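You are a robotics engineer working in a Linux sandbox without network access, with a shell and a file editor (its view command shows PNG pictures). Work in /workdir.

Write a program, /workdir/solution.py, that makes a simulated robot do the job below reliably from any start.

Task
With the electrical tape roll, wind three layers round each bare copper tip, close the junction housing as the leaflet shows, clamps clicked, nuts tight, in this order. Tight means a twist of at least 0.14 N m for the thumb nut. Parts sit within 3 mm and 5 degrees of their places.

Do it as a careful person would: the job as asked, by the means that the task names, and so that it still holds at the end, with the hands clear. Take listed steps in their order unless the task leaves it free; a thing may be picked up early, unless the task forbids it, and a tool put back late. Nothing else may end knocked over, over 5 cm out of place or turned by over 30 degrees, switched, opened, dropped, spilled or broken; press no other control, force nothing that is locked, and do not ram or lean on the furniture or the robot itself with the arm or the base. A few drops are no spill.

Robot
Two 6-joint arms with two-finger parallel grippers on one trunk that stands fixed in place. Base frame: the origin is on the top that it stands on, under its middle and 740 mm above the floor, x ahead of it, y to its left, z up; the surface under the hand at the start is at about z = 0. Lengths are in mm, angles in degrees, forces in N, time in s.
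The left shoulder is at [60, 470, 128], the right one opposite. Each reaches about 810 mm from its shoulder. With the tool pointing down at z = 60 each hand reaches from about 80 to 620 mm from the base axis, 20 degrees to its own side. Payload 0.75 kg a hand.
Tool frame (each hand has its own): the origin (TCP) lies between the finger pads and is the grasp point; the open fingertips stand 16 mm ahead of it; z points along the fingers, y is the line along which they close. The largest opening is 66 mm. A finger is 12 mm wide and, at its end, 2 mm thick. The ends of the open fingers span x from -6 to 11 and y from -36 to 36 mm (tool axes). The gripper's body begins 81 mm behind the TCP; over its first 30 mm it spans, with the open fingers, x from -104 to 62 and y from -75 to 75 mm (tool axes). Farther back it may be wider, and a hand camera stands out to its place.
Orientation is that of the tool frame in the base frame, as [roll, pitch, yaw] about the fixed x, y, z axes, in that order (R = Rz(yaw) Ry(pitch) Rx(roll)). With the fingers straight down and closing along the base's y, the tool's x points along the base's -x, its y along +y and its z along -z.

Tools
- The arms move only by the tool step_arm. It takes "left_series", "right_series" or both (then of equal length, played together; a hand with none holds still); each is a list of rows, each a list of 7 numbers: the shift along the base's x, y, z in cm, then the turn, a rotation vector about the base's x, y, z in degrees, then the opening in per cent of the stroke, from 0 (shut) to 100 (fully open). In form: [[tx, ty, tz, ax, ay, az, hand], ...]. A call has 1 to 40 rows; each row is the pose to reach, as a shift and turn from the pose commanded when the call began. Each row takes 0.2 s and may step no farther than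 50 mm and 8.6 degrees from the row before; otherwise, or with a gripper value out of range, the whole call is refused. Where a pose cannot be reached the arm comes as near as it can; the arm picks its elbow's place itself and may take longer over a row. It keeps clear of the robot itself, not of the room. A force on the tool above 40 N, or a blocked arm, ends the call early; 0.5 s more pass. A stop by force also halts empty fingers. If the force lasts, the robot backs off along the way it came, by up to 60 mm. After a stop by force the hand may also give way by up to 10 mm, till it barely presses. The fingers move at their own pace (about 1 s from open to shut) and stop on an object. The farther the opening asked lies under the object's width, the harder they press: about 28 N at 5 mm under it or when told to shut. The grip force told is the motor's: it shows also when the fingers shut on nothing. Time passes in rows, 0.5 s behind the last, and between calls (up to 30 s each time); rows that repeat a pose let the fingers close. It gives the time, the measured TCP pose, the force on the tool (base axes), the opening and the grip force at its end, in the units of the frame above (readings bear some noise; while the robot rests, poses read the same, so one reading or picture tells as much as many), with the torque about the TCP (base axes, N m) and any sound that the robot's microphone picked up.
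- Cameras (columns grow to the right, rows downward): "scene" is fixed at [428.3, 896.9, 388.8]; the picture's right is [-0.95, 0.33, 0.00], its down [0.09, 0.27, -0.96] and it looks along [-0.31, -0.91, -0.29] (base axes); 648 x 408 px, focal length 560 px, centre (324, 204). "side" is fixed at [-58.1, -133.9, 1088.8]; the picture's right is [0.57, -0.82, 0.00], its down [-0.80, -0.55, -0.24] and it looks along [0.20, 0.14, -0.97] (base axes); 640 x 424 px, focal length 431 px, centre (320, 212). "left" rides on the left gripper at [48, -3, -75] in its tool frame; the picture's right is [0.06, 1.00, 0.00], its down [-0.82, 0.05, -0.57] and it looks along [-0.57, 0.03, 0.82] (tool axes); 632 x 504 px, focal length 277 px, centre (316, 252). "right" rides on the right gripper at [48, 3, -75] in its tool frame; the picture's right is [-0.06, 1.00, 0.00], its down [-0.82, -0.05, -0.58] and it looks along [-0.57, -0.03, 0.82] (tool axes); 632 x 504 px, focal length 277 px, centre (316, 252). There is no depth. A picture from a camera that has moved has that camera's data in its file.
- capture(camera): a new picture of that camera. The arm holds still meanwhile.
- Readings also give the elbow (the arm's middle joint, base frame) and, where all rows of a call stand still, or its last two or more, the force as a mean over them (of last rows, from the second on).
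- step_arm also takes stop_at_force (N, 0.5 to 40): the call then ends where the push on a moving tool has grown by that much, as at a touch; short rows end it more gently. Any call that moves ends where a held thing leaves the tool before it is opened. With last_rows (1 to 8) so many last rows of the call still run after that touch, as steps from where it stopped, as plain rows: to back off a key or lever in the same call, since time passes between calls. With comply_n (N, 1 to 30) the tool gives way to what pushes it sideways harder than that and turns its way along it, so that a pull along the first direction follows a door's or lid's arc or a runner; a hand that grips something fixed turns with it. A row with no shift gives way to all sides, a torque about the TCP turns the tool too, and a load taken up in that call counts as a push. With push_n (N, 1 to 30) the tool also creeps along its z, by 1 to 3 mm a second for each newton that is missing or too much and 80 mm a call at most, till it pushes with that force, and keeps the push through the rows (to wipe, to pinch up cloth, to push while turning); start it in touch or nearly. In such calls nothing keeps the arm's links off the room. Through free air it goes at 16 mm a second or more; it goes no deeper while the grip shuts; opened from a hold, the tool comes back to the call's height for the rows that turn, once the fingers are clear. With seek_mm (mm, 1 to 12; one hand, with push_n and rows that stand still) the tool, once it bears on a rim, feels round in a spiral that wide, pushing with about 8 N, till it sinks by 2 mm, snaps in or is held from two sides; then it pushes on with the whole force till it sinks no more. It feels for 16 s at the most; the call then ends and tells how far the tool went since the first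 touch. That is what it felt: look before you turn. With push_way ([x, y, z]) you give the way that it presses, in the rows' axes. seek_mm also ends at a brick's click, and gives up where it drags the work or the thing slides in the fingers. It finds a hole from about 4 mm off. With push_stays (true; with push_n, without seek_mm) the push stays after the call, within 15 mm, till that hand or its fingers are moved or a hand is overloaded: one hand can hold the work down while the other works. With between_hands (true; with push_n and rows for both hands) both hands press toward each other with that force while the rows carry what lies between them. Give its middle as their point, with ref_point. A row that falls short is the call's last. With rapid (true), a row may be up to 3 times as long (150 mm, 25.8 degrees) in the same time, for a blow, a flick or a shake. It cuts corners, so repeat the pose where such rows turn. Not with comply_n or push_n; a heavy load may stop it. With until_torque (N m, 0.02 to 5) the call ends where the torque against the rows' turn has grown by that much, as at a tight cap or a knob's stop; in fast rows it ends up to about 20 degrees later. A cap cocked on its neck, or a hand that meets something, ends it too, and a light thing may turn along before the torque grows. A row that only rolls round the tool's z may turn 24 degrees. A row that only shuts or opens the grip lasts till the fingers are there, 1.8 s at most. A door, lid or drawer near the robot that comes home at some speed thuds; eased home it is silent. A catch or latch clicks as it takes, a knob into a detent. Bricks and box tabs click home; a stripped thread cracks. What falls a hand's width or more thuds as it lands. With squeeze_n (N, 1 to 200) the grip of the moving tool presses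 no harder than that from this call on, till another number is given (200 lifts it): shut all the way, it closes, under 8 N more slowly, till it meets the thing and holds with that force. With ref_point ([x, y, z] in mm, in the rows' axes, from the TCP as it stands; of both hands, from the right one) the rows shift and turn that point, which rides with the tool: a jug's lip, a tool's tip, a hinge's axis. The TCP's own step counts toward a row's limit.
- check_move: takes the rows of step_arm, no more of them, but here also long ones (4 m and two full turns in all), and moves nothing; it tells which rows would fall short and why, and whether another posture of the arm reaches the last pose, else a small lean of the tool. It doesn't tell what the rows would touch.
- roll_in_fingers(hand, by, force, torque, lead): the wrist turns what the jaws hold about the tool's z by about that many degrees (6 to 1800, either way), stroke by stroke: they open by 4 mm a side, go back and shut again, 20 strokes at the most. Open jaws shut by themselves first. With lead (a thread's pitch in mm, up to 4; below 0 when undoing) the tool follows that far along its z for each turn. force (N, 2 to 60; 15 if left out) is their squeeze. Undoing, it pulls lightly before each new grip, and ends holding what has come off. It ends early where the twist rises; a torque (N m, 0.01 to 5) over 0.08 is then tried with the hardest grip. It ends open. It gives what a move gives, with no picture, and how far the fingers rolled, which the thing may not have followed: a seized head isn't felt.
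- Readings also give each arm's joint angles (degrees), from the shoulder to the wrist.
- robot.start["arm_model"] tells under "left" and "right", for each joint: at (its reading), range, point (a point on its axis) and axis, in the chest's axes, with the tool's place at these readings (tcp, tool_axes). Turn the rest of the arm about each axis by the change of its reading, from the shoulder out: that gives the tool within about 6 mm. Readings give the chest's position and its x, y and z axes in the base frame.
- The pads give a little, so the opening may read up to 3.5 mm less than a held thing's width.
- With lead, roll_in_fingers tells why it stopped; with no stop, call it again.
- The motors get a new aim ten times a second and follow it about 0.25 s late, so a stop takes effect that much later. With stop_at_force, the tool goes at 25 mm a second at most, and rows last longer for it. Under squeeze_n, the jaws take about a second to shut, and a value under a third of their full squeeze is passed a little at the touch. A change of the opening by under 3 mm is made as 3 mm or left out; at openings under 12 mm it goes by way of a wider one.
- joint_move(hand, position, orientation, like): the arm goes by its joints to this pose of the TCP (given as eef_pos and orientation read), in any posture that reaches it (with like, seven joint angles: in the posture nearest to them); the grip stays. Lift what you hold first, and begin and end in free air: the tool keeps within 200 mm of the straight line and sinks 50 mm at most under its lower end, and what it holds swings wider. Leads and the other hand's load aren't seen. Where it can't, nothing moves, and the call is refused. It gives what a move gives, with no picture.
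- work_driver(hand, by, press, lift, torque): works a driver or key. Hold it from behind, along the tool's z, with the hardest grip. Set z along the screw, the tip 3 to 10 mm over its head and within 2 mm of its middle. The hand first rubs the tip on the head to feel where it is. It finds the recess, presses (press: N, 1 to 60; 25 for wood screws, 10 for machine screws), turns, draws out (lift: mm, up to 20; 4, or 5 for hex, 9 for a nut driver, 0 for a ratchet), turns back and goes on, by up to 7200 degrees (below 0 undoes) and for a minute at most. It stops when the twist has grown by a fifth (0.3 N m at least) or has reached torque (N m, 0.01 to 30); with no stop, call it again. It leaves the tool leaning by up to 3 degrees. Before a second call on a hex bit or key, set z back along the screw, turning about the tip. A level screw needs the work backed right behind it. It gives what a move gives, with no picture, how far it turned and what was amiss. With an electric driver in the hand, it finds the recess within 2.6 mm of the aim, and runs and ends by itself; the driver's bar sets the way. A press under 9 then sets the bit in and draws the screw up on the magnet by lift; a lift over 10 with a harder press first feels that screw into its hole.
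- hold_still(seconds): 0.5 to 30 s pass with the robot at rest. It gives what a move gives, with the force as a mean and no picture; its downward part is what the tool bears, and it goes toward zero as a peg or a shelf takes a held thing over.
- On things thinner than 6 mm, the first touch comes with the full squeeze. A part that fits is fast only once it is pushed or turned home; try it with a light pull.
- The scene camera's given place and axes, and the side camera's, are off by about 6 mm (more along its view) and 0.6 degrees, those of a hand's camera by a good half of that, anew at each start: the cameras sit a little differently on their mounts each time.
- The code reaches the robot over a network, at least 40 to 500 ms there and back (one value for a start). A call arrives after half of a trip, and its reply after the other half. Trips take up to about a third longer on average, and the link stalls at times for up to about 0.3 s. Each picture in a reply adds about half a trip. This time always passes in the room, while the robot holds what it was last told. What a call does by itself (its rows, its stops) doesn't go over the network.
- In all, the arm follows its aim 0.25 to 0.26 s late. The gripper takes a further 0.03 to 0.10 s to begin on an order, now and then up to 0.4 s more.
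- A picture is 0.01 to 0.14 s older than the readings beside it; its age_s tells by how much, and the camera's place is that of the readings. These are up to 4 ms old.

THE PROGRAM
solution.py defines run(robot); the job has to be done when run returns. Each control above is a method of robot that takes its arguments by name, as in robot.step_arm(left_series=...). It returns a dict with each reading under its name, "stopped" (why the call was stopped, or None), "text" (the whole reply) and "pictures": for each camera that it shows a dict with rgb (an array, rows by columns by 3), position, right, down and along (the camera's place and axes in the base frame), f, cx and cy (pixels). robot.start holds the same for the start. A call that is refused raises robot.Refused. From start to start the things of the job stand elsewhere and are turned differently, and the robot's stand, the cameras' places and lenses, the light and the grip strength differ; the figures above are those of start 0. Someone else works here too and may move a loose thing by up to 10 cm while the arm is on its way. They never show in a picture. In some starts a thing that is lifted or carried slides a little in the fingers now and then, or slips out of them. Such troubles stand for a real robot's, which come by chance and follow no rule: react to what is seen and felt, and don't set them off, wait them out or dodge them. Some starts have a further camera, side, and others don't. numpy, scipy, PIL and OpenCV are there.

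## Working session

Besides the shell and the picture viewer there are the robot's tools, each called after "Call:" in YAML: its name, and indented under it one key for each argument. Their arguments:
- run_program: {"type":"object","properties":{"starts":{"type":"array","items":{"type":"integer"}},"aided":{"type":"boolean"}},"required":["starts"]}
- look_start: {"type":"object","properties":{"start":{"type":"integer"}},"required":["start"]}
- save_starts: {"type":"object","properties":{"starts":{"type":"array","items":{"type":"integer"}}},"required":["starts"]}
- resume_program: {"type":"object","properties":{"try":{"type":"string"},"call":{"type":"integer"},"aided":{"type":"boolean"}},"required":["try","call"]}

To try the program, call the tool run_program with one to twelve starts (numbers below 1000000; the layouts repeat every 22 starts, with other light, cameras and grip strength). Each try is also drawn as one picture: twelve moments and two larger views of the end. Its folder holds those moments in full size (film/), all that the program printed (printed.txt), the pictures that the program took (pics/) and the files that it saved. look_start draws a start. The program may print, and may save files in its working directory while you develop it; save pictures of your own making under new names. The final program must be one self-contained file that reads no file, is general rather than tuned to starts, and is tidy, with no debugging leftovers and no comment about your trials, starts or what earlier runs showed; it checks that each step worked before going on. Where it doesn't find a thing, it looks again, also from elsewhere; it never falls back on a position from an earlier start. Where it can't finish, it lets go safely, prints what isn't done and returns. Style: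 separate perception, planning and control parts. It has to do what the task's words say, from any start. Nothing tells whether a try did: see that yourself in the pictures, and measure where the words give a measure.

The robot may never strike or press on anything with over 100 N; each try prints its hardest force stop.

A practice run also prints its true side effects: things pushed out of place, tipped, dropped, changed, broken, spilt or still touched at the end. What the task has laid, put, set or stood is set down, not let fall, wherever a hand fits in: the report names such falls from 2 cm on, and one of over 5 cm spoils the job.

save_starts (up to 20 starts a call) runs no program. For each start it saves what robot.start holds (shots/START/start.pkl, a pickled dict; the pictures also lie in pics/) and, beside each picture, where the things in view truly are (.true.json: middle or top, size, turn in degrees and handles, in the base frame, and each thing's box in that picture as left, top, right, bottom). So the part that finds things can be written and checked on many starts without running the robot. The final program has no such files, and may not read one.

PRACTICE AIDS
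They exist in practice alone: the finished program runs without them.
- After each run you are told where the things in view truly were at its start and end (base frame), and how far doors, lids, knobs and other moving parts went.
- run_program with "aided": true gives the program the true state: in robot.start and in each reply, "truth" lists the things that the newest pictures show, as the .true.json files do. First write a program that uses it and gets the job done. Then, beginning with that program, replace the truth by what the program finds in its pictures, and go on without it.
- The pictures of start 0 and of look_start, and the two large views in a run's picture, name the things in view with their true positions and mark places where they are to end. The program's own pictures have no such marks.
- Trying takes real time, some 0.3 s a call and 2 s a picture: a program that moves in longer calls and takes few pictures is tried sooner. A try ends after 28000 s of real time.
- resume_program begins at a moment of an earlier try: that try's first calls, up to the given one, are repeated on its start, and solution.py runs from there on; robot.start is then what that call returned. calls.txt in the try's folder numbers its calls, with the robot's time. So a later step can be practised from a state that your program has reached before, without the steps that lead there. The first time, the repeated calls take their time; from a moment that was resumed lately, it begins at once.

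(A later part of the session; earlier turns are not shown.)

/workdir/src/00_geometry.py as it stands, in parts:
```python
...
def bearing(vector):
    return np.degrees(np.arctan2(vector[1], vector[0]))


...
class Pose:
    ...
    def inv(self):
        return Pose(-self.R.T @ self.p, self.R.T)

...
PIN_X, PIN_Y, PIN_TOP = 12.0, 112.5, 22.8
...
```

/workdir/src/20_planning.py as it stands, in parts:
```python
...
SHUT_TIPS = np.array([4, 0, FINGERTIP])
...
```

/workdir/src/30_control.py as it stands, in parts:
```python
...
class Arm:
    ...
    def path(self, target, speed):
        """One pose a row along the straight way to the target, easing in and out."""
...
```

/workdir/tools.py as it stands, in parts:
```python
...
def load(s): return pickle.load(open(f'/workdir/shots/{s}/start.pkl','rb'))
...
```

Call:
run_program:
  starts: [119,114,112,110,99,100,101,102,103,83,86,87]
  aided: true

```text
start 119: the program ran to its end; ended at 2768 s after 1865 calls; force stops 0; side effects: none; picture: runs/030_start119/film.png
truly, at the start (base frame, mm): electrical tape roll middle [39.0, -326.0, 9.0], turned -61.0 degrees; junction housing middle [180.0, 0.0, 29.0], turned -90.0 degrees; junction cover middle [238.0, 447.0, 10.0], turned -55.0 degrees; lead clamp middle [88.0, 230.0, 8.0], turned -123.0 degrees; thumb nut middle [43.0, -105.0, 8.0], turned 116.0 degrees; lead clamp middle [20.0, 280.0, 8.0], turned -42.0 degrees; thumb nut middle [92.0, -173.0, 8.0], turned 148.0 degrees; taping card middle [492.0, -294.0, 133.0], turned -81.0 degrees; dead lead plug middle [361.0, 490.0, 8.0], turned -175.0 degrees; jointed plug lead middle [311.0, 281.0, 5.0]; leaflet middle [497.0, 98.0, 133.0], turned -88.0 degrees
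truly, at the end (base frame, mm): electrical tape roll middle [191.0, -34.0, 40.0], turned -178.0 degrees; junction housing middle [180.0, 0.0, 29.0], turned -90.0 degrees; junction cover middle [238.0, 447.0, 10.0], turned -55.0 degrees; lead clamp middle [88.0, 230.0, 8.0], turned -123.0 degrees; thumb nut middle [43.0, -105.0, 8.0], turned 116.0 degrees; lead clamp middle [20.0, 280.0, 8.0], turned -42.0 degrees; thumb nut middle [92.0, -173.0, 8.0], turned 148.0 degrees; jointed plug lead middle [311.0, 281.0, 5.0]; dead lead plug middle [361.0, 490.0, 8.0], turned -175.0 degrees; taping card middle [492.0, -294.0, 133.0], turned -81.0 degrees; blue twisted joint middle [194.0, -45.0, 62.0], turned to 0.1 degrees (shut 0.0, open 90.0); red twisted joint middle [166.0, 45.0, 62.0], turned to 0.0 degrees (shut 0.0, open 90.0); leaflet middle [497.0, 98.0, 133.0], turned -88.0 degrees
truly, parts that move: blue twisted joint turns from 0 (shut) to 90 (open) degrees: 0 at the start, 0 to 1.8 on the way, 0.1 at the end; red twisted joint turns from 0 (shut) to 90 (open) degrees: 0 at the start, 0 to 0.5 on the way, 0 at the end
DROP tape roll swing<wind [ 25. -97. 119.] [([10.0, -32.0, 40.0], 90)]
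Trouble with taping the right tip: the tape roll has left the fingers
Trouble with taping the right tip: no loose tape roll is in sight
Trouble with taping the right tip: no loose tape roll is in sight
Trouble with taping the right tip: could not get hold of the tape roll
Trouble with taping the right tip: could not get hold of the tape roll
Not done: taping the right tip, putting the roll back, bending the left joint, bending the right joint, the left clamp, the right clamp, the cover, the left nut, the right nut

start 114: the program ran to its end; ended at 645 s after 465 calls; force stops 0; side effects: none; picture: runs/030_start114/film.png
truly, at the start (base frame, mm): electrical tape roll middle [198.0, -370.0, 9.0], turned -8.0 degrees; junction housing middle [180.0, -50.0, 29.0], turned -90.0 degrees; junction cover middle [246.0, 276.0, 10.0], turned -73.0 degrees; lead clamp middle [74.0, 219.0, 8.0], turned -128.0 degrees; thumb nut middle [35.0, -238.0, 8.0], turned 66.0 degrees; lead clamp middle [17.0, 338.0, 8.0], turned -176.0 degrees; thumb nut middle [85.0, -26.0, 8.0], turned -36.0 degrees; blue twisted joint middle [194.0, -95.0, 62.0], turned to 0.0 degrees (shut 0.0, open 90.0); leaflet middle [512.0, 48.0, 133.0], turned -91.0 degrees; jointed plug lead middle [311.0, 231.0, 5.0]; red twisted joint middle [166.0, -5.0, 62.0], turned to 0.0 degrees (shut 0.0, open 90.0); dead lead plug middle [361.0, 440.0, 8.0], turned -175.0 degrees; taping card middle [495.0, -371.0, 133.0], turned -93.0 degrees
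truly, at the end (base frame, mm): electrical tape roll middle [146.0, 15.0, 55.0], turned -41.0 degrees; junction housing middle [180.0, -50.0, 29.0], turned -90.0 degrees; junction cover middle [246.0, 276.0, 10.0], turned -73.0 degrees; lead clamp middle [74.0, 219.0, 8.0], turned -128.0 degrees; thumb nut middle [35.0, -238.0, 8.0], turned 66.0 degrees; lead clamp middle [17.0, 338.0, 8.0], turned -176.0 degrees; thumb nut middle [85.0, -26.0, 8.0], turned -36.0 degrees; dead lead plug middle [361.0, 440.0, 8.0], turned -175.0 degrees; jointed plug lead middle [311.0, 231.0, 5.0]; taping card middle [495.0, -371.0, 133.0], turned -93.0 degrees; blue twisted joint middle [194.0, -95.0, 62.0], turned to 0.0 degrees (shut 0.0, open 90.0); red twisted joint middle [166.0, -5.0, 62.0], turned to -0.0 degrees (shut 0.0, open 90.0)
truly, parts that move: blue twisted joint turns from 0 (shut) to 90 (open) degrees: 0 at the start, 0 to 0 on the way, 0 at the end; red twisted joint turns from 0 (shut) to 90 (open) degrees: 0 at the start, 0 to 0 on the way, -0 at the end
DROP tape roll swing<wind [ 22.  19. 119.] [([-34.0, 65.0, 55.0], 28)]
Trouble with taping the left tip: the tape roll has left the fingers
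Trouble with taping the left tip: no loose tape roll is in sight
Trouble with taping the left tip: no loose tape roll is in sight
Trouble with taping the left tip: no loose tape roll is in sight
Trouble with taping the left tip: no loose tape roll is in sight
Not done: taping the left tip, taping the right tip, putting the roll back, bending the left joint, bending the right joint, the left clamp, the right clamp, the cover, the left nut, the right nut

start 112: the program ran to its end; ended at 648 s after 509 calls; force stops 0; side effects: none; picture: runs/030_start112/film.png
truly, at the start (base frame, mm): electrical tape roll middle [296.0, -309.0, 9.0], turned 47.0 degrees; junction housing middle [180.0, -100.0, 29.0], turned -90.0 degrees; junction cover middle [209.0, 224.0, 10.0], turned -76.0 degrees; lead clamp middle [24.0, 184.0, 8.0], turned 144.0 degrees; thumb nut middle [147.0, -317.0, 8.0], turned -156.0 degrees; lead clamp middle [92.0, 273.0, 8.0], turned 11.0 degrees; thumb nut middle [51.0, -204.0, 8.0], turned 160.0 degrees; blue twisted joint middle [194.0, -145.0, 62.0], turned to 0.0 degrees (shut 0.0, open 90.0); red twisted joint middle [166.0, -55.0, 62.0], turned to 0.0 degrees (shut 0.0, open 90.0); jointed plug lead middle [311.0, 181.0, 5.0]; leaflet middle [532.0, 22.0, 133.0], turned -90.0 degrees; taping card middle [516.0, -335.0, 133.0], turned -96.0 degrees; dead lead plug middle [361.0, 390.0, 8.0], turned -175.0 degrees
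truly, at the end (base frame, mm): electrical tape roll middle [132.0, -55.0, 37.0], turned -90.0 degrees; junction housing middle [180.0, -100.0, 29.0], turned -90.0 degrees; junction cover middle [209.0, 224.0, 10.0], turned -76.0 degrees; lead clamp middle [24.0, 184.0, 8.0], turned 144.0 degrees; thumb nut middle [147.0, -317.0, 8.0], turned -156.0 degrees; lead clamp middle [92.0, 273.0, 8.0], turned 11.0 degrees; thumb nut middle [51.0, -204.0, 8.0], turned 160.0 degrees; dead lead plug middle [361.0, 390.0, 8.0], turned -175.0 degrees; blue twisted joint middle [194.0, -145.0, 62.0], turned to 0.0 degrees (shut 0.0, open 90.0); jointed plug lead middle [311.0, 181.0, 5.0]; taping card middle [516.0, -335.0, 133.0], turned -96.0 degrees; red twisted joint middle [166.0, -55.0, 62.0], turned to 0.0 degrees (shut 0.0, open 90.0)
truly, parts that move: blue twisted joint turns from 0 (shut) to 90 (open) degrees: 0 at the start, 0 to 0 on the way, 0 at the end; red twisted joint turns from 0 (shut) to 90 (open) degrees: 0 at the start, 0 to 0.5 on the way, 0 at the end
DROP tape roll swing<wind [-25.   6. 112.] [([-41.0, 42.0, 37.0], 90)]
Trouble with taping the left tip: the tape roll has left the fingers
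Trouble with taping the left tip: no loose tape roll is in sight
Trouble with taping the left tip: no loose tape roll is in sight
Trouble with taping the left tip: no loose tape roll is in sight
Trouble with taping the left tip: no loose tape roll is in sight
Not done: taping the left tip, taping the right tip, putting the roll back, bending the left joint, bending the right joint, the left clamp, the right clamp, the cover, the left nut, the right nut

start 110: the program ran to its end; ended at 788 s after 581 calls; force stops 0; side effects: none; picture: runs/030_start110/film.png
truly, at the start (base frame, mm): electrical tape roll middle [120.0, -220.0, 9.0], turned 107.0 degrees; junction housing middle [180.0, 0.0, 29.0], turned -90.0 degrees; junction cover middle [214.0, 310.0, 10.0], turned -105.0 degrees; lead clamp middle [79.0, 167.0, 8.0], turned 93.0 degrees; thumb nut middle [306.0, 19.0, 8.0], turned -46.0 degrees; lead clamp middle [93.0, 289.0, 8.0], turned 99.0 degrees; thumb nut middle [56.0, -273.0, 8.0], turned -149.0 degrees; blue twisted joint middle [194.0, -45.0, 62.0], turned to 0.0 degrees (shut 0.0, open 90.0); jointed plug lead middle [311.0, 281.0, 5.0]; red twisted joint middle [166.0, 45.0, 62.0], turned to 0.0 degrees (shut 0.0, open 90.0); dead lead plug middle [361.0, 490.0, 8.0], turned -175.0 degrees; leaflet middle [497.0, 123.0, 133.0], turned -90.0 degrees; taping card middle [525.0, -235.0, 133.0], turned -88.0 degrees
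truly, at the end (base frame, mm): electrical tape roll middle [200.0, -19.0, 40.0], turned 110.0 degrees; junction housing middle [180.0, 0.0, 29.0], turned -90.0 degrees; junction cover middle [214.0, 310.0, 10.0], turned -105.0 degrees; lead clamp middle [79.0, 167.0, 8.0], turned 93.0 degrees; thumb nut middle [306.0, 19.0, 8.0], turned -46.0 degrees; lead clamp middle [93.0, 289.0, 8.0], turned 99.0 degrees; thumb nut middle [56.0, -273.0, 8.0], turned -149.0 degrees; jointed plug lead middle [311.0, 281.0, 5.0]; dead lead plug middle [361.0, 490.0, 8.0], turned -175.0 degrees; taping card middle [525.0, -235.0, 133.0], turned -88.0 degrees; red twisted joint middle [166.0, 45.0, 62.0], turned to 0.3 degrees (shut 0.0, open 90.0); blue twisted joint middle [194.0, -45.0, 62.0], turned to 0.4 degrees (shut 0.0, open 90.0); leaflet middle [497.0, 123.0, 133.0], turned -90.0 degrees
truly, parts that move: blue twisted joint turns from 0 (shut) to 90 (open) degrees: 0 at the start, 0 to 0.5 on the way, 0.4 at the end; red twisted joint turns from 0 (shut) to 90 (open) degrees: 0 at the start, 0 to 0.6 on the way, 0.3 at the end
DROP tape roll swing<wind [  6. -97. 112.] [([22.0, -22.0, 40.0], 90)]
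Trouble with taping the right tip: the tape roll has left the fingers
Trouble with taping the right tip: no loose tape roll is in sight
Trouble with taping the right tip: no loose tape roll is in sight
Trouble with taping the right tip: no loose tape roll is in sight
Trouble with taping the right tip: no loose tape roll is in sight
Not done: taping the right tip, putting the roll back, bending the left joint, bending the right joint, the left clamp, the right clamp, the cover, the left nut, the right nut

start 99: the program ran to its end; ended at 1825 s after 1098 calls; force stops 21, the hardest at 47 N; side effects: none; picture: runs/030_start99/film.png
truly, at the start (base frame, mm): electrical tape roll middle [25.0, -205.0, 9.0], turned -58.0 degrees; junction housing middle [180.0, 0.0, 29.0], turned -90.0 degrees; junction cover middle [221.0, 321.0, 10.0], turned -74.0 degrees; lead clamp middle [308.0, -12.0, 8.0], turned 10.0 degrees; thumb nut middle [86.0, -90.0, 8.0], turned 133.0 degrees; lead clamp middle [37.0, 223.0, 8.0], turned 88.0 degrees; thumb nut middle [154.0, -302.0, 8.0], turned -160.0 degrees; taping card middle [500.0, -273.0, 133.0], turned -93.0 degrees; leaflet middle [507.0, 174.0, 133.0], turned -91.0 degrees; red twisted joint middle [166.0, 45.0, 62.0], turned to 0.0 degrees (shut 0.0, open 90.0); blue twisted joint middle [194.0, -45.0, 62.0], turned to 0.0 degrees (shut 0.0, open 90.0); jointed plug lead middle [310.0, 281.0, 5.0]; dead lead plug middle [361.0, 490.0, 8.0], turned -175.0 degrees
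truly, at the end (base frame, mm): electrical tape roll middle [25.0, -202.0, 9.0], turned -34.0 degrees; junction housing middle [180.0, 0.0, 29.0], turned -90.0 degrees; junction cover middle [221.0, 321.0, 10.0], turned -74.0 degrees; lead clamp middle [180.0, 112.0, 22.0], turned 90.0 degrees; thumb nut middle [86.0, -90.0, 8.0], turned 133.0 degrees; lead clamp middle [180.0, -112.0, 23.0], turned 90.0 degrees; thumb nut middle [154.0, -302.0, 8.0], turned -160.0 degrees; jointed plug lead middle [310.0, 281.0, 5.0]; dead lead plug middle [361.0, 490.0, 8.0], turned -175.0 degrees; taping card middle [500.0, -273.0, 133.0], turned -93.0 degrees; leaflet middle [507.0, 174.0, 133.0], turned -91.0 degrees
truly, parts that move: red twisted joint turns from 0 (shut) to 90 (open) degrees: 0 at the start, 0 to 90 on the way, 90 at the end; blue twisted joint turns from 0 (shut) to 90 (open) degrees: 0 at the start, 0 to 90 on the way, 90 at the end
DROP tape roll travel<tape [-26. -39. 190.] []
Trouble with taping the right tip: the tape roll has left the fingers
DROP lead clamp travel<set_down [-76. 281.  49.] [([130.0, -13.0, 8.0], 90), ([-92.0, 270.0, 8.0], 90)]
Trouble with the left clamp: the lead clamp has left the fingers
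Trouble with the left clamp: the clamp does not click
Trouble with the right clamp: the clamp does not click
Trouble with the right clamp: the clamp does not click
Trouble with the right clamp: the clamp does not click
Trouble with the right clamp: the clamp does not click
Trouble with the right clamp: the clamp does not click
Not done: the right clamp, the cover, the left nut, the right nut

start 100: the program ran to its end; ended at 915 s after 614 calls; force stops 0; side effects: none; picture: runs/030_start100/film.png
truly, at the start (base frame, mm): electrical tape roll middle [22.0, -300.0, 9.0], turned -84.0 degrees; junction housing middle [180.0, -100.0, 29.0], turned -90.0 degrees; junction cover middle [227.0, 227.0, 10.0], turned -64.0 degrees; lead clamp middle [80.0, 118.0, 8.0], turned 49.0 degrees; thumb nut middle [332.0, -167.0, 8.0], turned 180.0 degrees; lead clamp middle [79.0, 257.0, 8.0], turned 75.0 degrees; thumb nut middle [357.0, -243.0, 8.0], turned 101.0 degrees; taping card middle [512.0, -317.0, 133.0], turned -101.0 degrees; blue twisted joint middle [194.0, -145.0, 62.0], turned to 0.0 degrees (shut 0.0, open 90.0); red twisted joint middle [166.0, -55.0, 62.0], turned to 0.0 degrees (shut 0.0, open 90.0); jointed plug lead middle [311.0, 181.0, 5.0]; leaflet middle [509.0, 119.0, 133.0], turned -93.0 degrees; dead lead plug middle [361.0, 390.0, 8.0], turned -175.0 degrees
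truly, at the end (base frame, mm): electrical tape roll middle [172.0, -129.0, 54.0], turned 130.0 degrees; junction housing middle [180.0, -100.0, 29.0], turned -90.0 degrees; junction cover middle [227.0, 227.0, 10.0], turned -64.0 degrees; lead clamp middle [80.0, 118.0, 8.0], turned 49.0 degrees; thumb nut middle [332.0, -167.0, 8.0], turned 180.0 degrees; lead clamp middle [79.0, 257.0, 8.0], turned 75.0 degrees; thumb nut middle [357.0, -243.0, 8.0], turned 101.0 degrees; dead lead plug middle [361.0, 390.0, 8.0], turned -175.0 degrees; blue twisted joint middle [194.0, -144.0, 62.0], turned to 0.8 degrees (shut 0.0, open 90.0); jointed plug lead middle [311.0, 181.0, 5.0]; taping card middle [512.0, -317.0, 133.0], turned -101.0 degrees; red twisted joint middle [166.0, -55.0, 62.0], turned to 0.4 degrees (shut 0.0, open 90.0); leaflet middle [509.0, 119.0, 133.0], turned -93.0 degrees
truly, parts that move: blue twisted joint turns from 0 (shut) to 90 (open) degrees: 0 at the start, 0 to 0.8 on the way, 0.8 at the end; red twisted joint turns from 0 (shut) to 90 (open) degrees: 0 at the start, 0 to 0.6 on the way, 0.4 at the end
DROP tape roll swing<wind [-32. -58. 110.] [([-9.0, -28.0, 54.0], 134)]
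Trouble with taping the right tip: the tape roll has left the fingers
Trouble with taping the right tip: no loose tape roll is in sight
Trouble with taping the right tip: no loose tape roll is in sight
Trouble with taping the right tip: no loose tape roll is in sight
Trouble with taping the right tip: no loose tape roll is in sight
Not done: taping the right tip, putting the roll back, bending the left joint, bending the right joint, the left clamp, the right clamp, the cover, the left nut, the right nut

start 101: the program ran to its end; ended at 1445 s after 858 calls; force stops 11, the hardest at 50 N; side effects: none; picture: runs/030_start101/film.png
truly, at the start (base frame, mm): electrical tape roll middle [160.0, -224.0, 9.0], turned 3.0 degrees; junction housing middle [180.0, 0.0, 29.0], turned -90.0 degrees; junction cover middle [230.0, 280.0, 10.0], turned -96.0 degrees; lead clamp middle [38.0, 207.0, 8.0], turned 87.0 degrees; thumb nut middle [296.0, -36.0, 8.0], turned 132.0 degrees; lead clamp middle [131.0, 259.0, 8.0], turned 87.0 degrees; thumb nut middle [72.0, -84.0, 8.0], turned -70.0 degrees; blue twisted joint middle [194.0, -45.0, 62.0], turned to 0.0 degrees (shut 0.0, open 90.0); red twisted joint middle [166.0, 45.0, 62.0], turned to 0.0 degrees (shut 0.0, open 90.0); dead lead plug middle [361.0, 490.0, 8.0], turned -175.0 degrees; jointed plug lead middle [310.0, 281.0, 5.0]; leaflet middle [482.0, 168.0, 133.0], turned -88.0 degrees; taping card middle [474.0, -261.0, 133.0], turned -84.0 degrees
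truly, at the end (base frame, mm): electrical tape roll middle [160.0, -217.0, 9.0], turned -46.0 degrees; junction housing middle [180.0, 0.0, 29.0], turned -90.0 degrees; junction cover middle [230.0, 280.0, 10.0], turned -96.0 degrees; lead clamp middle [314.0, 119.0, 8.0], turned 33.0 degrees; thumb nut middle [296.0, -36.0, 8.0], turned 132.0 degrees; lead clamp middle [180.0, 112.0, 23.0], turned 90.0 degrees; thumb nut middle [72.0, -84.0, 8.0], turned -70.0 degrees; jointed plug lead middle [310.0, 281.0, 5.0]; dead lead plug middle [361.0, 490.0, 8.0], turned -175.0 degrees; taping card middle [474.0, -261.0, 133.0], turned -84.0 degrees; leaflet middle [482.0, 168.0, 133.0], turned -88.0 degrees
truly, parts that move: blue twisted joint turns from 0 (shut) to 90 (open) degrees: 0 at the start, 0 to 90 on the way, 90 at the end; red twisted joint turns from 0 (shut) to 90 (open) degrees: 0 at the start, 0 to 90 on the way, 90 at the end
DROP tape roll travel<tape [-49. -36. 123.] [([-46.0, -119.0, 21.0], 0)]
Trouble with taping the left tip: the tape roll has left the fingers
DROP lead clamp travel<slip_on [102.  91.  99.] [([134.0, 119.0, 8.0], 90), ([-49.0, 259.0, 8.0], 90)]
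Trouble with the left clamp: the lead clamp has left the fingers
Trouble with the left clamp: the clamp does not click
Trouble with the left clamp: the clamp does not click
Trouble with the left clamp: the clamp does not click
Trouble with the left clamp: the clamp does not click
Not done: the left clamp, the right clamp, the cover, the left nut, the right nut

start 102: the program ran to its end; ended at 2859 s after 1861 calls; force stops 0; side effects: none; picture: runs/030_start102/film.png
truly, at the start (base frame, mm): electrical tape roll middle [49.0, -289.0, 9.0], turned -30.0 degrees; junction housing middle [180.0, 0.0, 29.0], turned -90.0 degrees; junction cover middle [56.0, 210.0, 10.0], turned -173.0 degrees; lead clamp middle [278.0, -56.0, 8.0], turned -16.0 degrees; thumb nut middle [198.0, -353.0, 8.0], turned -50.0 degrees; lead clamp middle [48.0, 328.0, 8.0], turned 35.0 degrees; thumb nut middle [272.0, -298.0, 8.0], turned -119.0 degrees; dead lead plug middle [361.0, 490.0, 8.0], turned -175.0 degrees; jointed plug lead middle [311.0, 281.0, 5.0]; taping card middle [503.0, -280.0, 133.0], turned -104.0 degrees; leaflet middle [492.0, 147.0, 133.0], turned -89.0 degrees; blue twisted joint middle [194.0, -45.0, 62.0], turned to 0.0 degrees (shut 0.0, open 90.0)
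truly, at the end (base frame, mm): electrical tape roll middle [174.0, 17.0, 52.0], turned -133.0 degrees; junction housing middle [180.0, 0.0, 29.0], turned -90.0 degrees; junction cover middle [56.0, 210.0, 10.0], turned -173.0 degrees; lead clamp middle [278.0, -56.0, 8.0], turned -16.0 degrees; thumb nut middle [198.0, -353.0, 8.0], turned -50.0 degrees; lead clamp middle [48.0, 328.0, 8.0], turned 35.0 degrees; thumb nut middle [272.0, -298.0, 8.0], turned -119.0 degrees; jointed plug lead middle [311.0, 281.0, 5.0]; dead lead plug middle [361.0, 490.0, 8.0], turned -175.0 degrees; taping card middle [503.0, -280.0, 133.0], turned -104.0 degrees; blue twisted joint middle [194.0, -45.0, 62.0], turned to 0.0 degrees (shut 0.0, open 90.0); red twisted joint middle [166.0, 42.0, 62.0], turned to 4.4 degrees (shut 0.0, open 90.0); leaflet middle [492.0, 147.0, 133.0], turned -89.0 degrees
truly, parts that move: blue twisted joint turns from 0 (shut) to 90 (open) degrees: 0 at the start, 0 to 0 on the way, 0 at the end; red twisted joint turns from 0 (shut) to 90 (open) degrees: 0 at the start, 0 to 4.4 on the way, 4.4 at the end
DROP tape roll swing<wind [-70.  57. 114.] [([-10.0, 21.0, 54.0], 24)]
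Trouble with taping the left tip: the tape roll has left the fingers
Trouble with taping the left tip: no loose tape roll is in sight
Trouble with taping the left tip: no loose tape roll is in sight
Trouble with taping the left tip: could not get hold of the tape roll
Trouble with taping the left tip: could not get hold of the tape roll
Not done: taping the left tip, taping the right tip, putting the roll back, bending the left joint, bending the right joint, the left clamp, the right clamp, the cover, the left nut, the right nut

start 103: the program ran to its end; ended at 1220 s after 841 calls; force stops 12, the hardest at 48 N; side effects: none; picture: runs/030_start103/film.png
truly, at the start (base frame, mm): electrical tape roll middle [60.0, -325.0, 9.0], turned -130.0 degrees; junction housing middle [180.0, -100.0, 29.0], turned -90.0 degrees; junction cover middle [104.0, 223.0, 10.0], turned -173.0 degrees; lead clamp middle [112.0, 114.0, 8.0], turned -109.0 degrees; thumb nut middle [270.0, -483.0, 8.0], turned 104.0 degrees; lead clamp middle [51.0, -110.0, 8.0], turned 146.0 degrees; thumb nut middle [191.0, -542.0, 8.0], turned 102.0 degrees; taping card middle [478.0, -354.0, 133.0], turned -88.0 degrees; dead lead plug middle [361.0, 390.0, 8.0], turned -175.0 degrees; blue twisted joint middle [194.0, -145.0, 62.0], turned to 0.0 degrees (shut 0.0, open 90.0); jointed plug lead middle [310.0, 181.0, 5.0]
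truly, at the end (base frame, mm): electrical tape roll middle [62.0, -325.0, 9.0], turned -11.0 degrees; junction housing middle [180.0, -100.0, 29.0], turned -90.0 degrees; junction cover middle [104.0, 223.0, 10.0], turned -173.0 degrees; lead clamp middle [112.0, 114.0, 8.0], turned -109.0 degrees; thumb nut middle [270.0, -483.0, 8.0], turned 104.0 degrees; lead clamp middle [180.0, 12.0, 23.0], turned 90.0 degrees; thumb nut middle [191.0, -542.0, 8.0], turned 102.0 degrees; dead lead plug middle [361.0, 390.0, 8.0], turned -175.0 degrees; taping card middle [478.0, -354.0, 133.0], turned -88.0 degrees; jointed plug lead middle [310.0, 181.0, 5.0]; blue twisted joint middle [194.0, -107.0, 24.0], turned to 90.0 degrees (shut 0.0, open 90.0); red twisted joint middle [166.0, -93.0, 24.0], turned to 90.0 degrees (shut 0.0, open 90.0)
truly, parts that move: blue twisted joint turns from 0 (shut) to 90 (open) degrees: 0 at the start, 0 to 90 on the way, 90 at the end; red twisted joint turns from 0 (shut) to 90 (open) degrees: 0 at the start, 0 to 90 on the way, 90 at the end
DROP tape roll travel<tape [-86. -58. 109.] [([-123.0, -144.0, 9.0], 0)]
Trouble with taping the left tip: the tape roll has left the fingers
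DROP lead clamp travel<set_down [ 45. 253.  70.] [([-60.0, 215.0, 8.0], 90), ([54.0, 233.0, 8.0], 90)]
Trouble with the left clamp: the lead clamp has left the fingers
Trouble with the left clamp: the clamp does not click
Trouble with the left clamp: the clamp does not click
Trouble with the left clamp: the clamp does not click
Trouble with the left clamp: the clamp does not click
Not done: the left clamp, the right clamp, the cover, the left nut, the right nut

start 83: the program ran to its end; ended at 732 s after 530 calls; force stops 0; side effects: none; picture: runs/030_start83/film.png
truly, at the start (base frame, mm): electrical tape roll middle [23.0, -237.0, 9.0], turned -134.0 degrees; junction housing middle [180.0, 0.0, 29.0], turned -90.0 degrees; junction cover middle [185.0, 294.0, 10.0], turned -109.0 degrees; lead clamp middle [26.0, 146.0, 8.0], turned -40.0 degrees; thumb nut middle [74.0, 92.0, 8.0], turned -26.0 degrees; lead clamp middle [62.0, 221.0, 8.0], turned -16.0 degrees; thumb nut middle [173.0, -329.0, 8.0], turned 40.0 degrees; blue twisted joint middle [194.0, -45.0, 62.0], turned to 0.0 degrees (shut 0.0, open 90.0); jointed plug lead middle [311.0, 281.0, 5.0]; leaflet middle [525.0, 123.0, 133.0], turned -87.0 degrees; red twisted joint middle [166.0, 45.0, 62.0], turned to 0.0 degrees (shut 0.0, open 90.0); taping card middle [495.0, -253.0, 133.0], turned -94.0 degrees; dead lead plug middle [361.0, 490.0, 8.0], turned -175.0 degrees
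truly, at the end (base frame, mm): electrical tape roll middle [191.0, -80.0, 55.0], turned -14.0 degrees; junction housing middle [180.0, 0.0, 29.0], turned -90.0 degrees; junction cover middle [185.0, 294.0, 10.0], turned -109.0 degrees; lead clamp middle [26.0, 146.0, 8.0], turned -40.0 degrees; thumb nut middle [74.0, 92.0, 8.0], turned -26.0 degrees; lead clamp middle [62.0, 221.0, 8.0], turned -16.0 degrees; thumb nut middle [173.0, -329.0, 8.0], turned 40.0 degrees; jointed plug lead middle [311.0, 281.0, 5.0]; dead lead plug middle [361.0, 490.0, 8.0], turned -175.0 degrees; taping card middle [495.0, -253.0, 133.0], turned -94.0 degrees; blue twisted joint middle [194.0, -45.0, 62.0], turned to -0.0 degrees (shut 0.0, open 90.0); red twisted joint middle [166.0, 45.0, 62.0], turned to 0.2 degrees (shut 0.0, open 90.0)
truly, parts that move: blue twisted joint turns from 0 (shut) to 90 (open) degrees: 0 at the start, 0 to 0.5 on the way, -0 at the end; red twisted joint turns from 0 (shut) to 90 (open) degrees: 0 at the start, 0 to 0.5 on the way, 0.2 at the end
DROP tape roll swing<wind [ -5.   9. 120.] [([11.0, -79.0, 55.0], 48)]
Trouble with taping the right tip: the tape roll has left the fingers
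Trouble with taping the right tip: no room to take the tape roll
Trouble with taping the right tip: no room to take the tape roll
Trouble with taping the right tip: no room to take the tape roll
Trouble with taping the right tip: no room to take the tape roll
Not done: taping the right tip, putting the roll back, bending the left joint, bending the right joint, the left clamp, the right clamp, the cover, the left nut, the right nut

start 86: the program ran to its end; ended at 748 s after 552 calls; force stops 0; side effects: none; picture: runs/030_start86/film.png
truly, at the start (base frame, mm): electrical tape roll middle [-1.0, -143.0, 9.0], turned 63.0 degrees; junction housing middle [180.0, -100.0, 29.0], turned -90.0 degrees; junction cover middle [229.0, 212.0, 10.0], turned -106.0 degrees; lead clamp middle [41.0, 169.0, 8.0], turned 70.0 degrees; thumb nut middle [243.0, -418.0, 8.0], turned -55.0 degrees; lead clamp middle [97.0, 257.0, 8.0], turned -70.0 degrees; thumb nut middle [158.0, -375.0, 8.0], turned -36.0 degrees; dead lead plug middle [361.0, 390.0, 8.0], turned -175.0 degrees; taping card middle [499.0, -314.0, 133.0], turned -95.0 degrees; blue twisted joint middle [194.0, -145.0, 62.0], turned to 0.0 degrees (shut 0.0, open 90.0); jointed plug lead middle [310.0, 181.0, 5.0]; red twisted joint middle [166.0, -55.0, 62.0], turned to 0.0 degrees (shut 0.0, open 90.0); leaflet middle [498.0, 69.0, 133.0], turned -84.0 degrees
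truly, at the end (base frame, mm): electrical tape roll middle [190.0, -80.0, 41.0], turned 34.0 degrees; junction housing middle [180.0, -100.0, 29.0], turned -90.0 degrees; junction cover middle [229.0, 212.0, 10.0], turned -106.0 degrees; lead clamp middle [41.0, 169.0, 8.0], turned 70.0 degrees; thumb nut middle [243.0, -418.0, 8.0], turned -55.0 degrees; lead clamp middle [97.0, 257.0, 8.0], turned -70.0 degrees; thumb nut middle [158.0, -375.0, 8.0], turned -36.0 degrees; dead lead plug middle [361.0, 390.0, 8.0], turned -175.0 degrees; blue twisted joint middle [194.0, -145.0, 62.0], turned to -0.0 degrees (shut 0.0, open 90.0); taping card middle [499.0, -314.0, 133.0], turned -95.0 degrees; jointed plug lead middle [310.0, 181.0, 5.0]; red twisted joint middle [166.0, -55.0, 62.0], turned to 0.2 degrees (shut 0.0, open 90.0)
truly, parts that move: blue twisted joint turns from 0 (shut) to 90 (open) degrees: 0 at the start, 0 to 0 on the way, -0 at the end; red twisted joint turns from 0 (shut) to 90 (open) degrees: 0 at the start, 0 to 0.6 on the way, 0.2 at the end
DROP tape roll travel<tape [-18. -35. 203.] [([12.0, 18.0, 41.0], 90)]
Trouble with taping the right tip: the tape roll has left the fingers
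Trouble with taping the right tip: no loose tape roll is in sight
Trouble with taping the right tip: no loose tape roll is in sight
Trouble with taping the right tip: no loose tape roll is in sight
Trouble with taping the right tip: no loose tape roll is in sight
Not done: taping the right tip, putting the roll back, bending the left joint, bending the right joint, the left clamp, the right clamp, the cover, the left nut, the right nut

start 87: the program ran to its end; ended at 2256 s after 1512 calls; force stops 23, the hardest at 51 N; side effects: tj tape on the floor; picture: runs/030_start87/film.png
truly, at the start (base frame, mm): electrical tape roll middle [15.0, -293.0, 9.0], turned -116.0 degrees; junction housing middle [180.0, 0.0, 29.0], turned -90.0 degrees; junction cover middle [169.0, 303.0, 10.0], turned -165.0 degrees; lead clamp middle [319.0, 3.0, 8.0], turned 0.0 degrees; thumb nut middle [266.0, -256.0, 8.0], turned -130.0 degrees; lead clamp middle [73.0, 86.0, 8.0], turned -47.0 degrees; thumb nut middle [64.0, -204.0, 8.0], turned 13.0 degrees; red twisted joint middle [166.0, 45.0, 62.0], turned to 0.0 degrees (shut 0.0, open 90.0); blue twisted joint middle [194.0, -45.0, 62.0], turned to 0.0 degrees (shut 0.0, open 90.0); taping card middle [496.0, -217.0, 133.0], turned -74.0 degrees; leaflet middle [522.0, 207.0, 133.0], turned -86.0 degrees; jointed plug lead middle [310.0, 281.0, 5.0]
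truly, at the end (base frame, mm): electrical tape roll middle [-1393.0, 245.0, -731.0], turned 28.0 degrees; junction housing middle [180.0, 0.0, 29.0], turned -90.0 degrees; junction cover middle [169.0, 303.0, 10.0], turned -165.0 degrees; lead clamp middle [180.0, 112.0, 22.0], turned -90.0 degrees; thumb nut middle [266.0, -256.0, 8.0], turned -130.0 degrees; lead clamp middle [180.0, -112.0, 23.0], turned -90.0 degrees; thumb nut middle [64.0, -204.0, 8.0], turned 13.0 degrees; jointed plug lead middle [310.0, 281.0, 5.0]; dead lead plug middle [361.0, 490.0, 8.0], turned -175.0 degrees; taping card middle [507.0, -230.0, 133.0], turned -75.0 degrees; leaflet middle [522.0, 207.0, 133.0], turned -86.0 degrees
truly, parts that move: red twisted joint turns from 0 (shut) to 90 (open) degrees: 0 at the start, 0 to 90 on the way, 90 at the end; blue twisted joint turns from 0 (shut) to 90 (open) degrees: 0 at the start, 0 to 90 on the way, 90 at the end
DROP tape roll travel<set_down [101. -64. 162.] [([252.0, -69.0, 9.0], 0)]
Trouble with taping the left tip: the tape roll has left the fingers
Trouble with putting the roll back: the tape roll has left the fingers
Trouble with putting the roll back: no loose tape roll is in sight
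Trouble with putting the roll back: no loose tape roll is in sight
Trouble with putting the roll back: no loose tape roll is in sight
Trouble with putting the roll back: no loose tape roll is in sight
Trouble with the left clamp: the clamp does not click
Trouble with the left clamp: the clamp does not click
Trouble with the left clamp: the clamp does not click
DROP lead clamp travel<set_down [-92.  95. 107.] [([1.0, 113.0, 22.0], 0), ([-109.0, 87.0, 8.0], 90)]
Trouble with the right clamp: the lead clamp has left the fingers
Trouble with the right clamp: the clamp does not click
Trouble with the right clamp: the clamp does not click
Trouble with the right clamp: the clamp does not click
Trouble with the right clamp: the clamp does not click
Not done: putting the roll back, the right clamp, the cover, the left nut, the right nut
```

```bash
cd /workdir; for s in 101 103; do echo == $s; grep -n "press_on\|>>" runs/030_start$s/trace.txt | cut -c1-130 | head -34; done
```

```text
== 101
1535:  . 1014.8 l grip<press_on 3 [177.2 118.3  74.4] F [0.5 0.2 0.5] g 65.5 
1536:  . 1021.0 l travel<press_on 27 [186.3 112.3  73.4] F [-1.2  5.7 -1. ] g 65.5 
1537:  . 1022.2 l travel<press_on 2 [185.5 112.   73.8] F [ 0.4 -1.2  0.2] g 65.5 
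1540:  . 1024.7 l grip<press_on 7 [184.9 112.7  73.7] F [-0.3  1.6 -0.9] g 0.0 
1541:  . 1026.5 l press_on<clamp 5 [183.6 112.8  53.4] F [ 0.9 -0.6  1.8] g 0.0 
1542:  . 1027.7 l bear_down<press_on 2 [183.8 110.7  50.1] F [-1.3  0.4 12.5] g 0.0 
1543:  . 1028.8 l bear_down<press_on 2 [183.7 110.2  49.9] F [-0.5  2.4 18.8] g 0.0 
1544:  . 1029.9 l bear_down<press_on 2 [183.7 110.3  49.9] F [-1.   4.  24.5] g 0.0 
1545:  . 1031.1 l bear_down<press_on 2 [183.7 110.3  49.9] F [-2.8  6.7 28.8] g 0.0 
1546:  . 1032.2 l bear_down<press_on 2 [183.7 110.3  49.9] F [-4.7 10.2 38.3] g 0.0 
1547:  >> 1033.3 l stopped in row 2 (left hand): the force on the tool passed its limit at 48 N (the readings are from after the s
1548:  . 1034.2 l bear_down<press_on 2 [183.6 111.1  50.6] F [-0.8  3.4  0.9] g 0.0 
1549:  . 1036.5 l rise<press_on 8 [183.6 110.4  91.4] F [-0.6 -0.2 -4.2] g 0.0 
1550:  . 1038.7 l grip<press_on 7 [183.8 110.4  91.7] F [-0.4 -0.6 -0.8] g 66.0 
1553:  . 1040.2 l grip<press_on 2 [183.8 110.4  91.7] F [ 0.6 -1.8 -0.3] g 66.0 
1554:  . 1041.3 l travel<press_on 2 [184.5 111.9  73.3] F [ 0.6 -1.4  1.4] g 66.0 
1557:  . 1043.8 l grip<press_on 7 [184.9 112.7  73.1] F [-1.   0.1 -0.9] g 0.0 
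1558:  . 1045.6 l press_on<clamp 5 [184.  113.4  54. ] F [ 0.6 -0.4  2.3] g 0.0 
1559:  . 1046.7 l press_on<clamp 2 [183.5 113.6  52.3] F [-0.7  2.8  0.5] g 0.0 
1560:  . 1047.9 l press_on<clamp 2 [184.1 111.7  53.3] F [-1.6  3.  -2.2] g 0.0 
1561:  . 1049.0 l bear_down<press_on 2 [184.5 109.8  50. ] F [ 1.5 -1.3 11.4] g 0.0 
1562:  . 1050.2 l bear_down<press_on 2 [184.7 108.9  49.6] F [-0.1  0.8 16.3] g 0.0 
1563:  . 1051.3 l bear_down<press_on 2 [184.7 108.9  49.6] F [-1.1  3.6 24.4] g 0.0 
1564:  . 1052.4 l bear_down<press_on 2 [184.7 108.9  49.6] F [-1.6  7.2 32.6] g 0.0 
1565:  . 1053.5 l bear_down<press_on 2 [184.7 108.9  49.6] F [-2.2  7.9 37.2] g 0.0 
1566:  >> 1054.5 l stopped in row 2 (left hand): the force on the tool passed its limit at 46 N (the readings are from after the s
1567:  . 1055.5 l bear_down<press_on 2 [184.4 110.   50.5] F [-0.1  2.5  0.4] g 0.0 
1568:  . 1057.8 l rise<press_on 8 [185.2 109.3  92. ] F [ 0.4  0.8 -4.5] g 0.0 
1569:  . 1060.0 l grip<press_on 7 [185.  109.4  92.4] F [-0.1  0.6 -0.4] g 65.5 
1572:  . 1061.6 l grip<press_on 2 [185.  109.4  92.4] F [-0.8  1.9 -1.2] g 65.5 
1573:  . 1062.8 l travel<press_on 2 [183.5 112.3  72.7] F [ 0.  -1.9  2.8] g 65.5 
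1576:  . 1065.3 l grip<press_on 7 [183.4 113.1  71.8] F [-0.4  2.  -1.1] g 0.0 
1577:  . 1067.0 l press_on<clamp 5 [183.7 112.7  54.1] F [ 0.9 -0.6  1.2] g 0.0 
1578:  . 1068.1 l bear_down<press_on 2 [183.7 112.1  50. ] F [-0.9  1.9 15.5] g 0.0 
== 103
218:  >> 97.8 r right hand out of reach, approached as far as the arm can: row 3 (row 3: the arm would meet the robot's body; shor
220:  >> 99.6 r right hand out of reach, approached as far as the arm can: row 2 (row 2: the arm would meet the robot's body; shor
222:  >> 101.2 r right hand out of reach, approached as far as the arm can: row 1 (row 1: the arm would meet the robot's body; sho
1017:  >> 648.6 r heard: thud
1285:  . 814.5 l grip<press_on 3 [173.7   6.5  81.5] F [ 1.6 -5.3 -0.6] g 65.5 
1286:  . 818.5 l travel<press_on 17 [177.5  10.1  76.2] F [-2.6  3.8 -0.8] g 65.5 
1287:  . 819.8 l travel<press_on 3 [178.3  10.7  75.4] F [ 0.7 -1.2  1.6] g 65.5 
1290:  . 821.9 l grip<press_on 7 [178.2  11.1  74.5] F [ 0.4 -1.1  0.6] g 0.0 
1291:  . 823.7 l press_on<clamp 6 [177.6  12.6  51.4] F [ 0.  -1.3  2.6] g 0.0 
1292:  . 824.8 l press_on<clamp 2 [175.9  14.6  51.5] F [ 0.1 -2.7 -1.6] g 0.0 
1293:  . 826.0 l press_on<clamp 3 [176.1  12.8  51.5] F [ 0.4 -3.5 -1.9] g 0.0 
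1294:  . 827.0 l press_on<clamp 2 [176.8  11.8  52.3] F [-2.2  4.2 -1.6] g 0.0 
1295:  . 828.0 l bear_down<press_on 2 [177.1   9.7  50.2] F [-0.3 -3.7 11. ] g 0.0 
1296:  . 829.0 l bear_down<press_on 2 [177.5   8.6  50.1] F [-0.9 -1.1 11.9] g 0.0 
1297:  . 829.9 l bear_down<press_on 2 [177.5   8.6  50.1] F [-2.   3.9 17.7] g 0.0 
1298:  . 830.9 l bear_down<press_on 2 [177.3   8.6  50.1] F [-0.7  3.5 22.7] g 0.0 
1299:  . 831.9 l bear_down<press_on 2 [177.3   8.7  50.1] F [-2.9  6.  27.7] g 0.0 
1300:  . 832.9 l bear_down<press_on 2 [177.3   8.7  50.1] F [-2.5  8.5 34.7] g 0.0 
1301:  >> 834.1 l stopped in row 2 (left hand): the force on the tool passed its limit at 44 N (the readings are from after the st
1302:  . 834.9 l bear_down<press_on 2 [177.1   8.7  50.7] F [0.1 1.5 2.8] g 0.0 
1303:  . 837.0 l rise<press_on 8 [176.9   9.5  90.7] F [-0.1  0.4 -3.2] g 0.0 
1304:  . 839.0 l grip<press_on 7 [177.3   8.4  91.5] F [ 0.6 -2.5 -0.6] g 66.0 
1307:  . 840.2 l grip<press_on 2 [177.2   8.6  91.5] F [ 0.   4.1 -1.2] g 66.0 
1308:  . 841.2 l travel<press_on 2 [177.   11.1  74.4] F [-1.1  1.   1.2] g 66.0 
1311:  . 843.4 l grip<press_on 7 [177.8  10.6  74.7] F [ 1.   0.6 -0.3] g 0.0 
1312:  . 845.1 l press_on<clamp 6 [177.7   9.1  53.3] F [-0.7 -0.7  1.6] g 0.0 
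1313:  . 846.1 l press_on<clamp 2 [177.9  12.2  53.6] F [-0.2  4.2 -0.1] g 0.0 
1314:  . 847.1 l bear_down<press_on 2 [177.6   7.6  50.4] F [-1.   1.4  7.8] g 0.0 
1315:  . 848.1 l bear_down<press_on 2 [177.9   6.7  50.1] F [-0.9 -1.4 13.1] g 0.0 
1316:  . 849.1 l bear_down<press_on 2 [177.9   6.8  50.1] F [-2.1  5.9 17.3] g 0.0 
1317:  . 850.1 l bear_down<press_on 2 [177.9   6.8  50.1] F [-2.2  4.2 22.8] g 0.0 
1318:  . 851.1 l bear_down<press_on 2 [177.9   6.7  50.1] F [-1.6  8.3 29. ] g 0.0 
1319:  . 852.1 l bear_down<press_on 2 [177.8   6.8  50. ] F [-1.7  9.9 32.8] g 0.0 
1320:  >> 853.2 l stopped in row 2 (left hand): the force on the tool passed its limit at 43 N (the readings are from after the st
```

```bash
cd /workdir && n=$(grep -n "TROUBLE putting" runs/030_start87/trace.txt | head -1 | cut -d: -f1); sed -n "$((n-16)),$((n+1))p" runs/030_start87/trace.txt | cut -c1-170
```

```text
   fit tape roll  [-0.3  0.4 -1.1 -0.1  0.3  3.4] 0.98 176
   fit cover  [0. 0. 0. 0. 0. 0.] 0.00 0
  . 601.5 r pick<fetch 4 [359.  121.5  24.3] F [-1.2  1.6  3.2] g 61.9 
  . 602.8 r pick<fetch 3 [359.  120.5  21.9] F [ 3.8 10.  -1.9] g 61.9 
  . 604.1 r pick<fetch 3 [359.  119.3  24.4] F [-1.2 -4.  -1.5] g 61.9 
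  . 605.4 r pick<fetch 3 [358.2 120.5  26.2] F [-2.9 -4.4 -1.7] g 61.9 
  . 606.8 r settle<pick 4 [358.7 121.1  21.7] F [1.4 2.4 2. ] g 61.9 
  . 608.9 r grip<pick 7 [358.9 121.1  21.6] F [2.1 3.6 0.8] g 47.6 {'squeeze_n': 200}
  . 610.5 r rise<pick 5 [359.  120.7  42.8] F [ 1.5  3.3 -3.1] g 47.6 
#80 r look_at_held<pick [359.  120.7  42.8] t 610.5
   fit tape roll off [0.  0.  0.4 0.  0.3 0. ] 0.89 150
   fit tape roll off [ 0.  -0.   0.4  0.   0.3  0. ] 0.89 150
  . 615.0 r travel<set_down 11 [298.5 120.6 191.3] F [-0.1 -0.4 -2.9] g 47.6 
  >> 620.3 r heard: thud | stopped in row 20 (right hand): the held thing left the tool; the commanded pose is now the measured one
  >> 621.1 r heard: thud
  . 621.1 r travel<set_down 39 [152.1 -95.2 192.4] F [-1.7 -3.9 -2.1] g 0.0 
TROUBLE putting the roll back Trouble('the tape roll has left the fingers') 621.1
  . 624.2 r park<free_hands 12 [ 199.1 -401.   252.3] F [ 0.2  1.7 -2. ] g 0.0 
```

```bash
cd /workdir && cat > dev/presses.py <<'EOF'
exec(open('dev/lib.py').read())
import os,re
rows=[]
for run in sorted(os.listdir('runs')):
    if run[:3] not in sys.argv[1:] or not os.path.exists(f'runs/{run}/trace.txt'): continue
    L=open(f'runs/{run}/trace.txt').read().split('\n')
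    if not any('bear_down' in l for l in L): continue
    D=[d for f in sorted(glob.glob(f'runs/{run}/log*.pkl')) for d in pickle.load(open(f,'rb'))]
    cur=None;n=0
    for l in L:
        if l.startswith('#'): d=D[int(l[1:].split()[0])]
        if 'snap' in l and cur: cur['snap']=True
        if 'passed its limit' in l and cur: cur['stop']=True
        if 'bear_down' in l:
            p,F=[np.array(x.split(),float) for x in re.findall(r'\[(.*?)\]',l)[:2]]
            cur=cur or dict(run=run,d=d,p=[],F=[],snap=False,stop=False,n=n);
            if not cur['stop']: cur['p'].append(p);cur['F'].append(F)
        elif 'rise<press_on' in l and cur: rows.append(cur);n=0 if cur['snap'] else n+1;cur=None
for r in rows:
    if r['n']>2 and not r['snap']: continue
    d=r['d'];H=Pose(*d['H']);R=d['tool'][1];k=max(0,len(r['p'])-2);c=H.inv()(r['p'][k]+R@SHUT_TIPS);s=np.sign(c[1])
    cam=Pose(*d['tool'])@Pose(*d['mount']);m=H.inv()(cam(d['parts'][-1][1]))-(0,s*PIN_Y,21.9)
    print(r['run'],d['hand'][0],'+-'[int(s<0)],r['n'],'yaw %4.0f'%bearing(R[:,0]),'off %5.1f %5.1f'%(c[0],c[1]-s*PIN_Y),'seen',m.round(1),'F',r['F'][-1].round(),'SNAP' if r['snap'] else '')
EOF
python dev/presses.py 026 028 030
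```

```text
026_start103 l + 0 yaw   90 off   0.2  -2.1 seen [-0.  -0.3  0.8] F [-1.  5. 18.] SNAP
026_start103 r - 0 yaw  -60 off   2.3   4.3 seen [ 0.5 -0.3  1.7] F [ -4. -10.  35.] SNAP
026_start33 l + 0 yaw   90 off   0.9  -2.8 seen [ 0.4 -0.6  1.6] F [-3.  6. 22.] SNAP
026_start33 r - 0 yaw  -90 off   1.5   2.6 seen [ 0.3 -0.2  0.7] F [-3. -3. 20.] SNAP
026_start45 l + 0 yaw   90 off   0.7  -3.1 seen [ 0.3 -0.9 -0. ] F [-2.  2. 15.] SNAP
026_start45 r - 0 yaw  -90 off   2.1   4.0 seen [-0.   0.2  0.3] F [-2. -4. 23.] SNAP
026_start51 l + 0 yaw   90 off   1.9  -3.9 seen [ 0.  -0.4  1.3] F [-2.  6. 22.] SNAP
026_start51 r - 0 yaw  -90 off  -0.2  -0.6 seen [ 0.1 -0.8  1.1] F [ 1. -4. 18.] SNAP
026_start60 l + 0 yaw   90 off   2.0  -3.2 seen [-0.2 -0.2  0.7] F [-1.  6. 23.] SNAP
026_start60 r - 0 yaw  -90 off   1.4   1.6 seen [0.6 0.8 1.3] F [-1. -4. 20.] SNAP
026_start68 l + 0 yaw   90 off   1.6  -0.8 seen [-0.1 -0.2  0.7] F [-3.  7. 22.] SNAP
026_start68 r - 0 yaw  -60 off   2.6   4.7 seen [0.5 0.4 1.5] F [-5. -7. 29.] SNAP
026_start71 l + 0 yaw   90 off  -0.8  -2.6 seen [ 0.3 -1.   0.1] F [-1.  5. 20.] SNAP
026_start71 r - 0 yaw  -60 off   1.6  -0.1 seen [ 0.2 -0.3  1.3] F [-4. -9. 27.] SNAP
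026_start80 l + 0 yaw   90 off  -0.2   0.3 seen [0.  0.3 1. ] F [-4.  8. 27.] SNAP
026_start80 r - 0 yaw  -90 off   2.1   4.1 seen [0.6 0.1 1. ] F [-3. -6. 26.] SNAP
026_start86 r + 0 yaw  -90 off  -0.4   1.1 seen [ 0.  -0.   0.5] F [-2. -4. 20.] SNAP
026_start86 r - 0 yaw  -60 off   1.5  -0.3 seen [ 0.7 -0.1  1.8] F [-4. -5. 20.] SNAP
026_start96 l + 0 yaw   90 off  -0.3   0.2 seen [ 0.  -0.5  0.7] F [-2.  7. 24.] SNAP
028_start111 l + 0 yaw   90 off   0.3   0.0 seen [ 0.4 -0.6  1. ] F [-4.  6. 20.] SNAP
028_start111 r - 0 yaw  -90 off   1.3   5.9 seen [-0.4  0.2  0.7] F [ -3. -10.  33.] 
028_start111 r - 1 yaw  -90 off   0.5   2.4 seen [0.1 0.3 0.9] F [-1. -7. 24.] SNAP
028_start114 r + 0 yaw  -90 off  -0.1   1.4 seen [-0.2  0.5  0.5] F [-1. -3. 20.] SNAP
028_start114 r - 0 yaw  -90 off   0.4   0.8 seen [0.  0.3 0.5] F [-2. -5. 21.] SNAP
028_start115 l + 0 yaw   90 off   1.4  -3.3 seen [ 0.2 -0.4  0.5] F [-1.  5. 18.] SNAP
028_start115 r - 0 yaw  -60 off   3.6   4.4 seen [0.2 0.2 2. ] F [ -5. -11.  37.] SNAP
028_start119 l + 0 yaw   90 off   0.8  -0.8 seen [ 0.4 -0.9  0.1] F [-2.  5. 21.] SNAP
028_start120 l + 0 yaw   90 off   3.2  -4.1 seen [0.3 0.1 0.8] F [-2.  6. 27.] SNAP
028_start120 r - 0 yaw  -90 off   0.3   0.1 seen [0.1 0.1 0.6] F [-2. -6. 26.] SNAP
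030_start101 l + 0 yaw -180 off  -0.4  -2.2 seen [-0.2  0.3  1.3] F [-5. 10. 38.] 
030_start101 l + 1 yaw  180 off   0.6  -3.6 seen [-0.7 -0.1  1.5] F [-2.  8. 37.] 
030_start101 l + 2 yaw -180 off  -0.4  -0.9 seen [-0.4  0.2  1.2] F [-4. 10. 36.] 
030_start103 l + 0 yaw  179 off  -0.3  -2.9 seen [-0.6  0.2  1.6] F [-2.  8. 35.] 
030_start103 l + 1 yaw  179 off   0.2  -4.8 seen [-0.1 -0.2  1.2] F [-2. 10. 33.] 
030_start103 l + 2 yaw  179 off  -0.1  -1.2 seen [-0.3  0.1  1.2] F [-2. 10. 35.] 
030_start87 l + 0 yaw  180 off   0.3  -1.8 seen [-0.2  0.3  0.8] F [-3.  8. 36.] 
030_start87 l + 1 yaw  180 off  -0.3  -1.3 seen [-0.9 -0.3  1.8] F [-2. 10. 35.] 
030_start87 l + 2 yaw -180 off  -0.3  -2.3 seen [-0.4  0.   1.5] F [-3.  9. 27.] 
030_start87 l + 10 yaw  180 off  -0.6  -1.1 seen [-0.7 -0.   1.7] F [-2. 10. 35.] SNAP
030_start87 r - 0 yaw -180 off   0.5   2.9 seen [0.2 0.4 1.6] F [-3. -7. 32.] 
030_start87 r - 1 yaw  180 off   0.2   3.1 seen [-0.1  0.   1.6] F [-4. -5. 31.] 
030_start87 r - 2 yaw  180 off   1.2   3.3 seen [0.3 0.  1. ] F [-2. -8. 34.] 
030_start99 l + 0 yaw  180 off   0.6  -2.3 seen [0.2 0.2 1.3] F [-2. 10. 34.] 
030_start99 l + 1 yaw  180 off   0.9  -2.5 seen [-0.4  0.1  1.8] F [-3.  7. 32.] 
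030_start99 l + 2 yaw  180 off   0.9  -2.9 seen [-0.4  0.2  1.5] F [-2.  8. 34.] 
030_start99 l + 5 yaw  180 off   0.3  -3.0 seen [-0.3 -0.2  1.5] F [-2.  8. 38.] SNAP
030_start99 r - 0 yaw  180 off  -0.0   0.8 seen [ 0.1 -0.4  1.2] F [-2. -8. 33.] 
030_start99 r - 1 yaw  180 off  -0.3   2.2 seen [-0.1  0.2  1. ] F [-3. -9. 31.] 
030_start99 r - 2 yaw  180 off  -0.6   2.7 seen [-0.2  0.1  1.2] F [-5. -8. 31.] 
```

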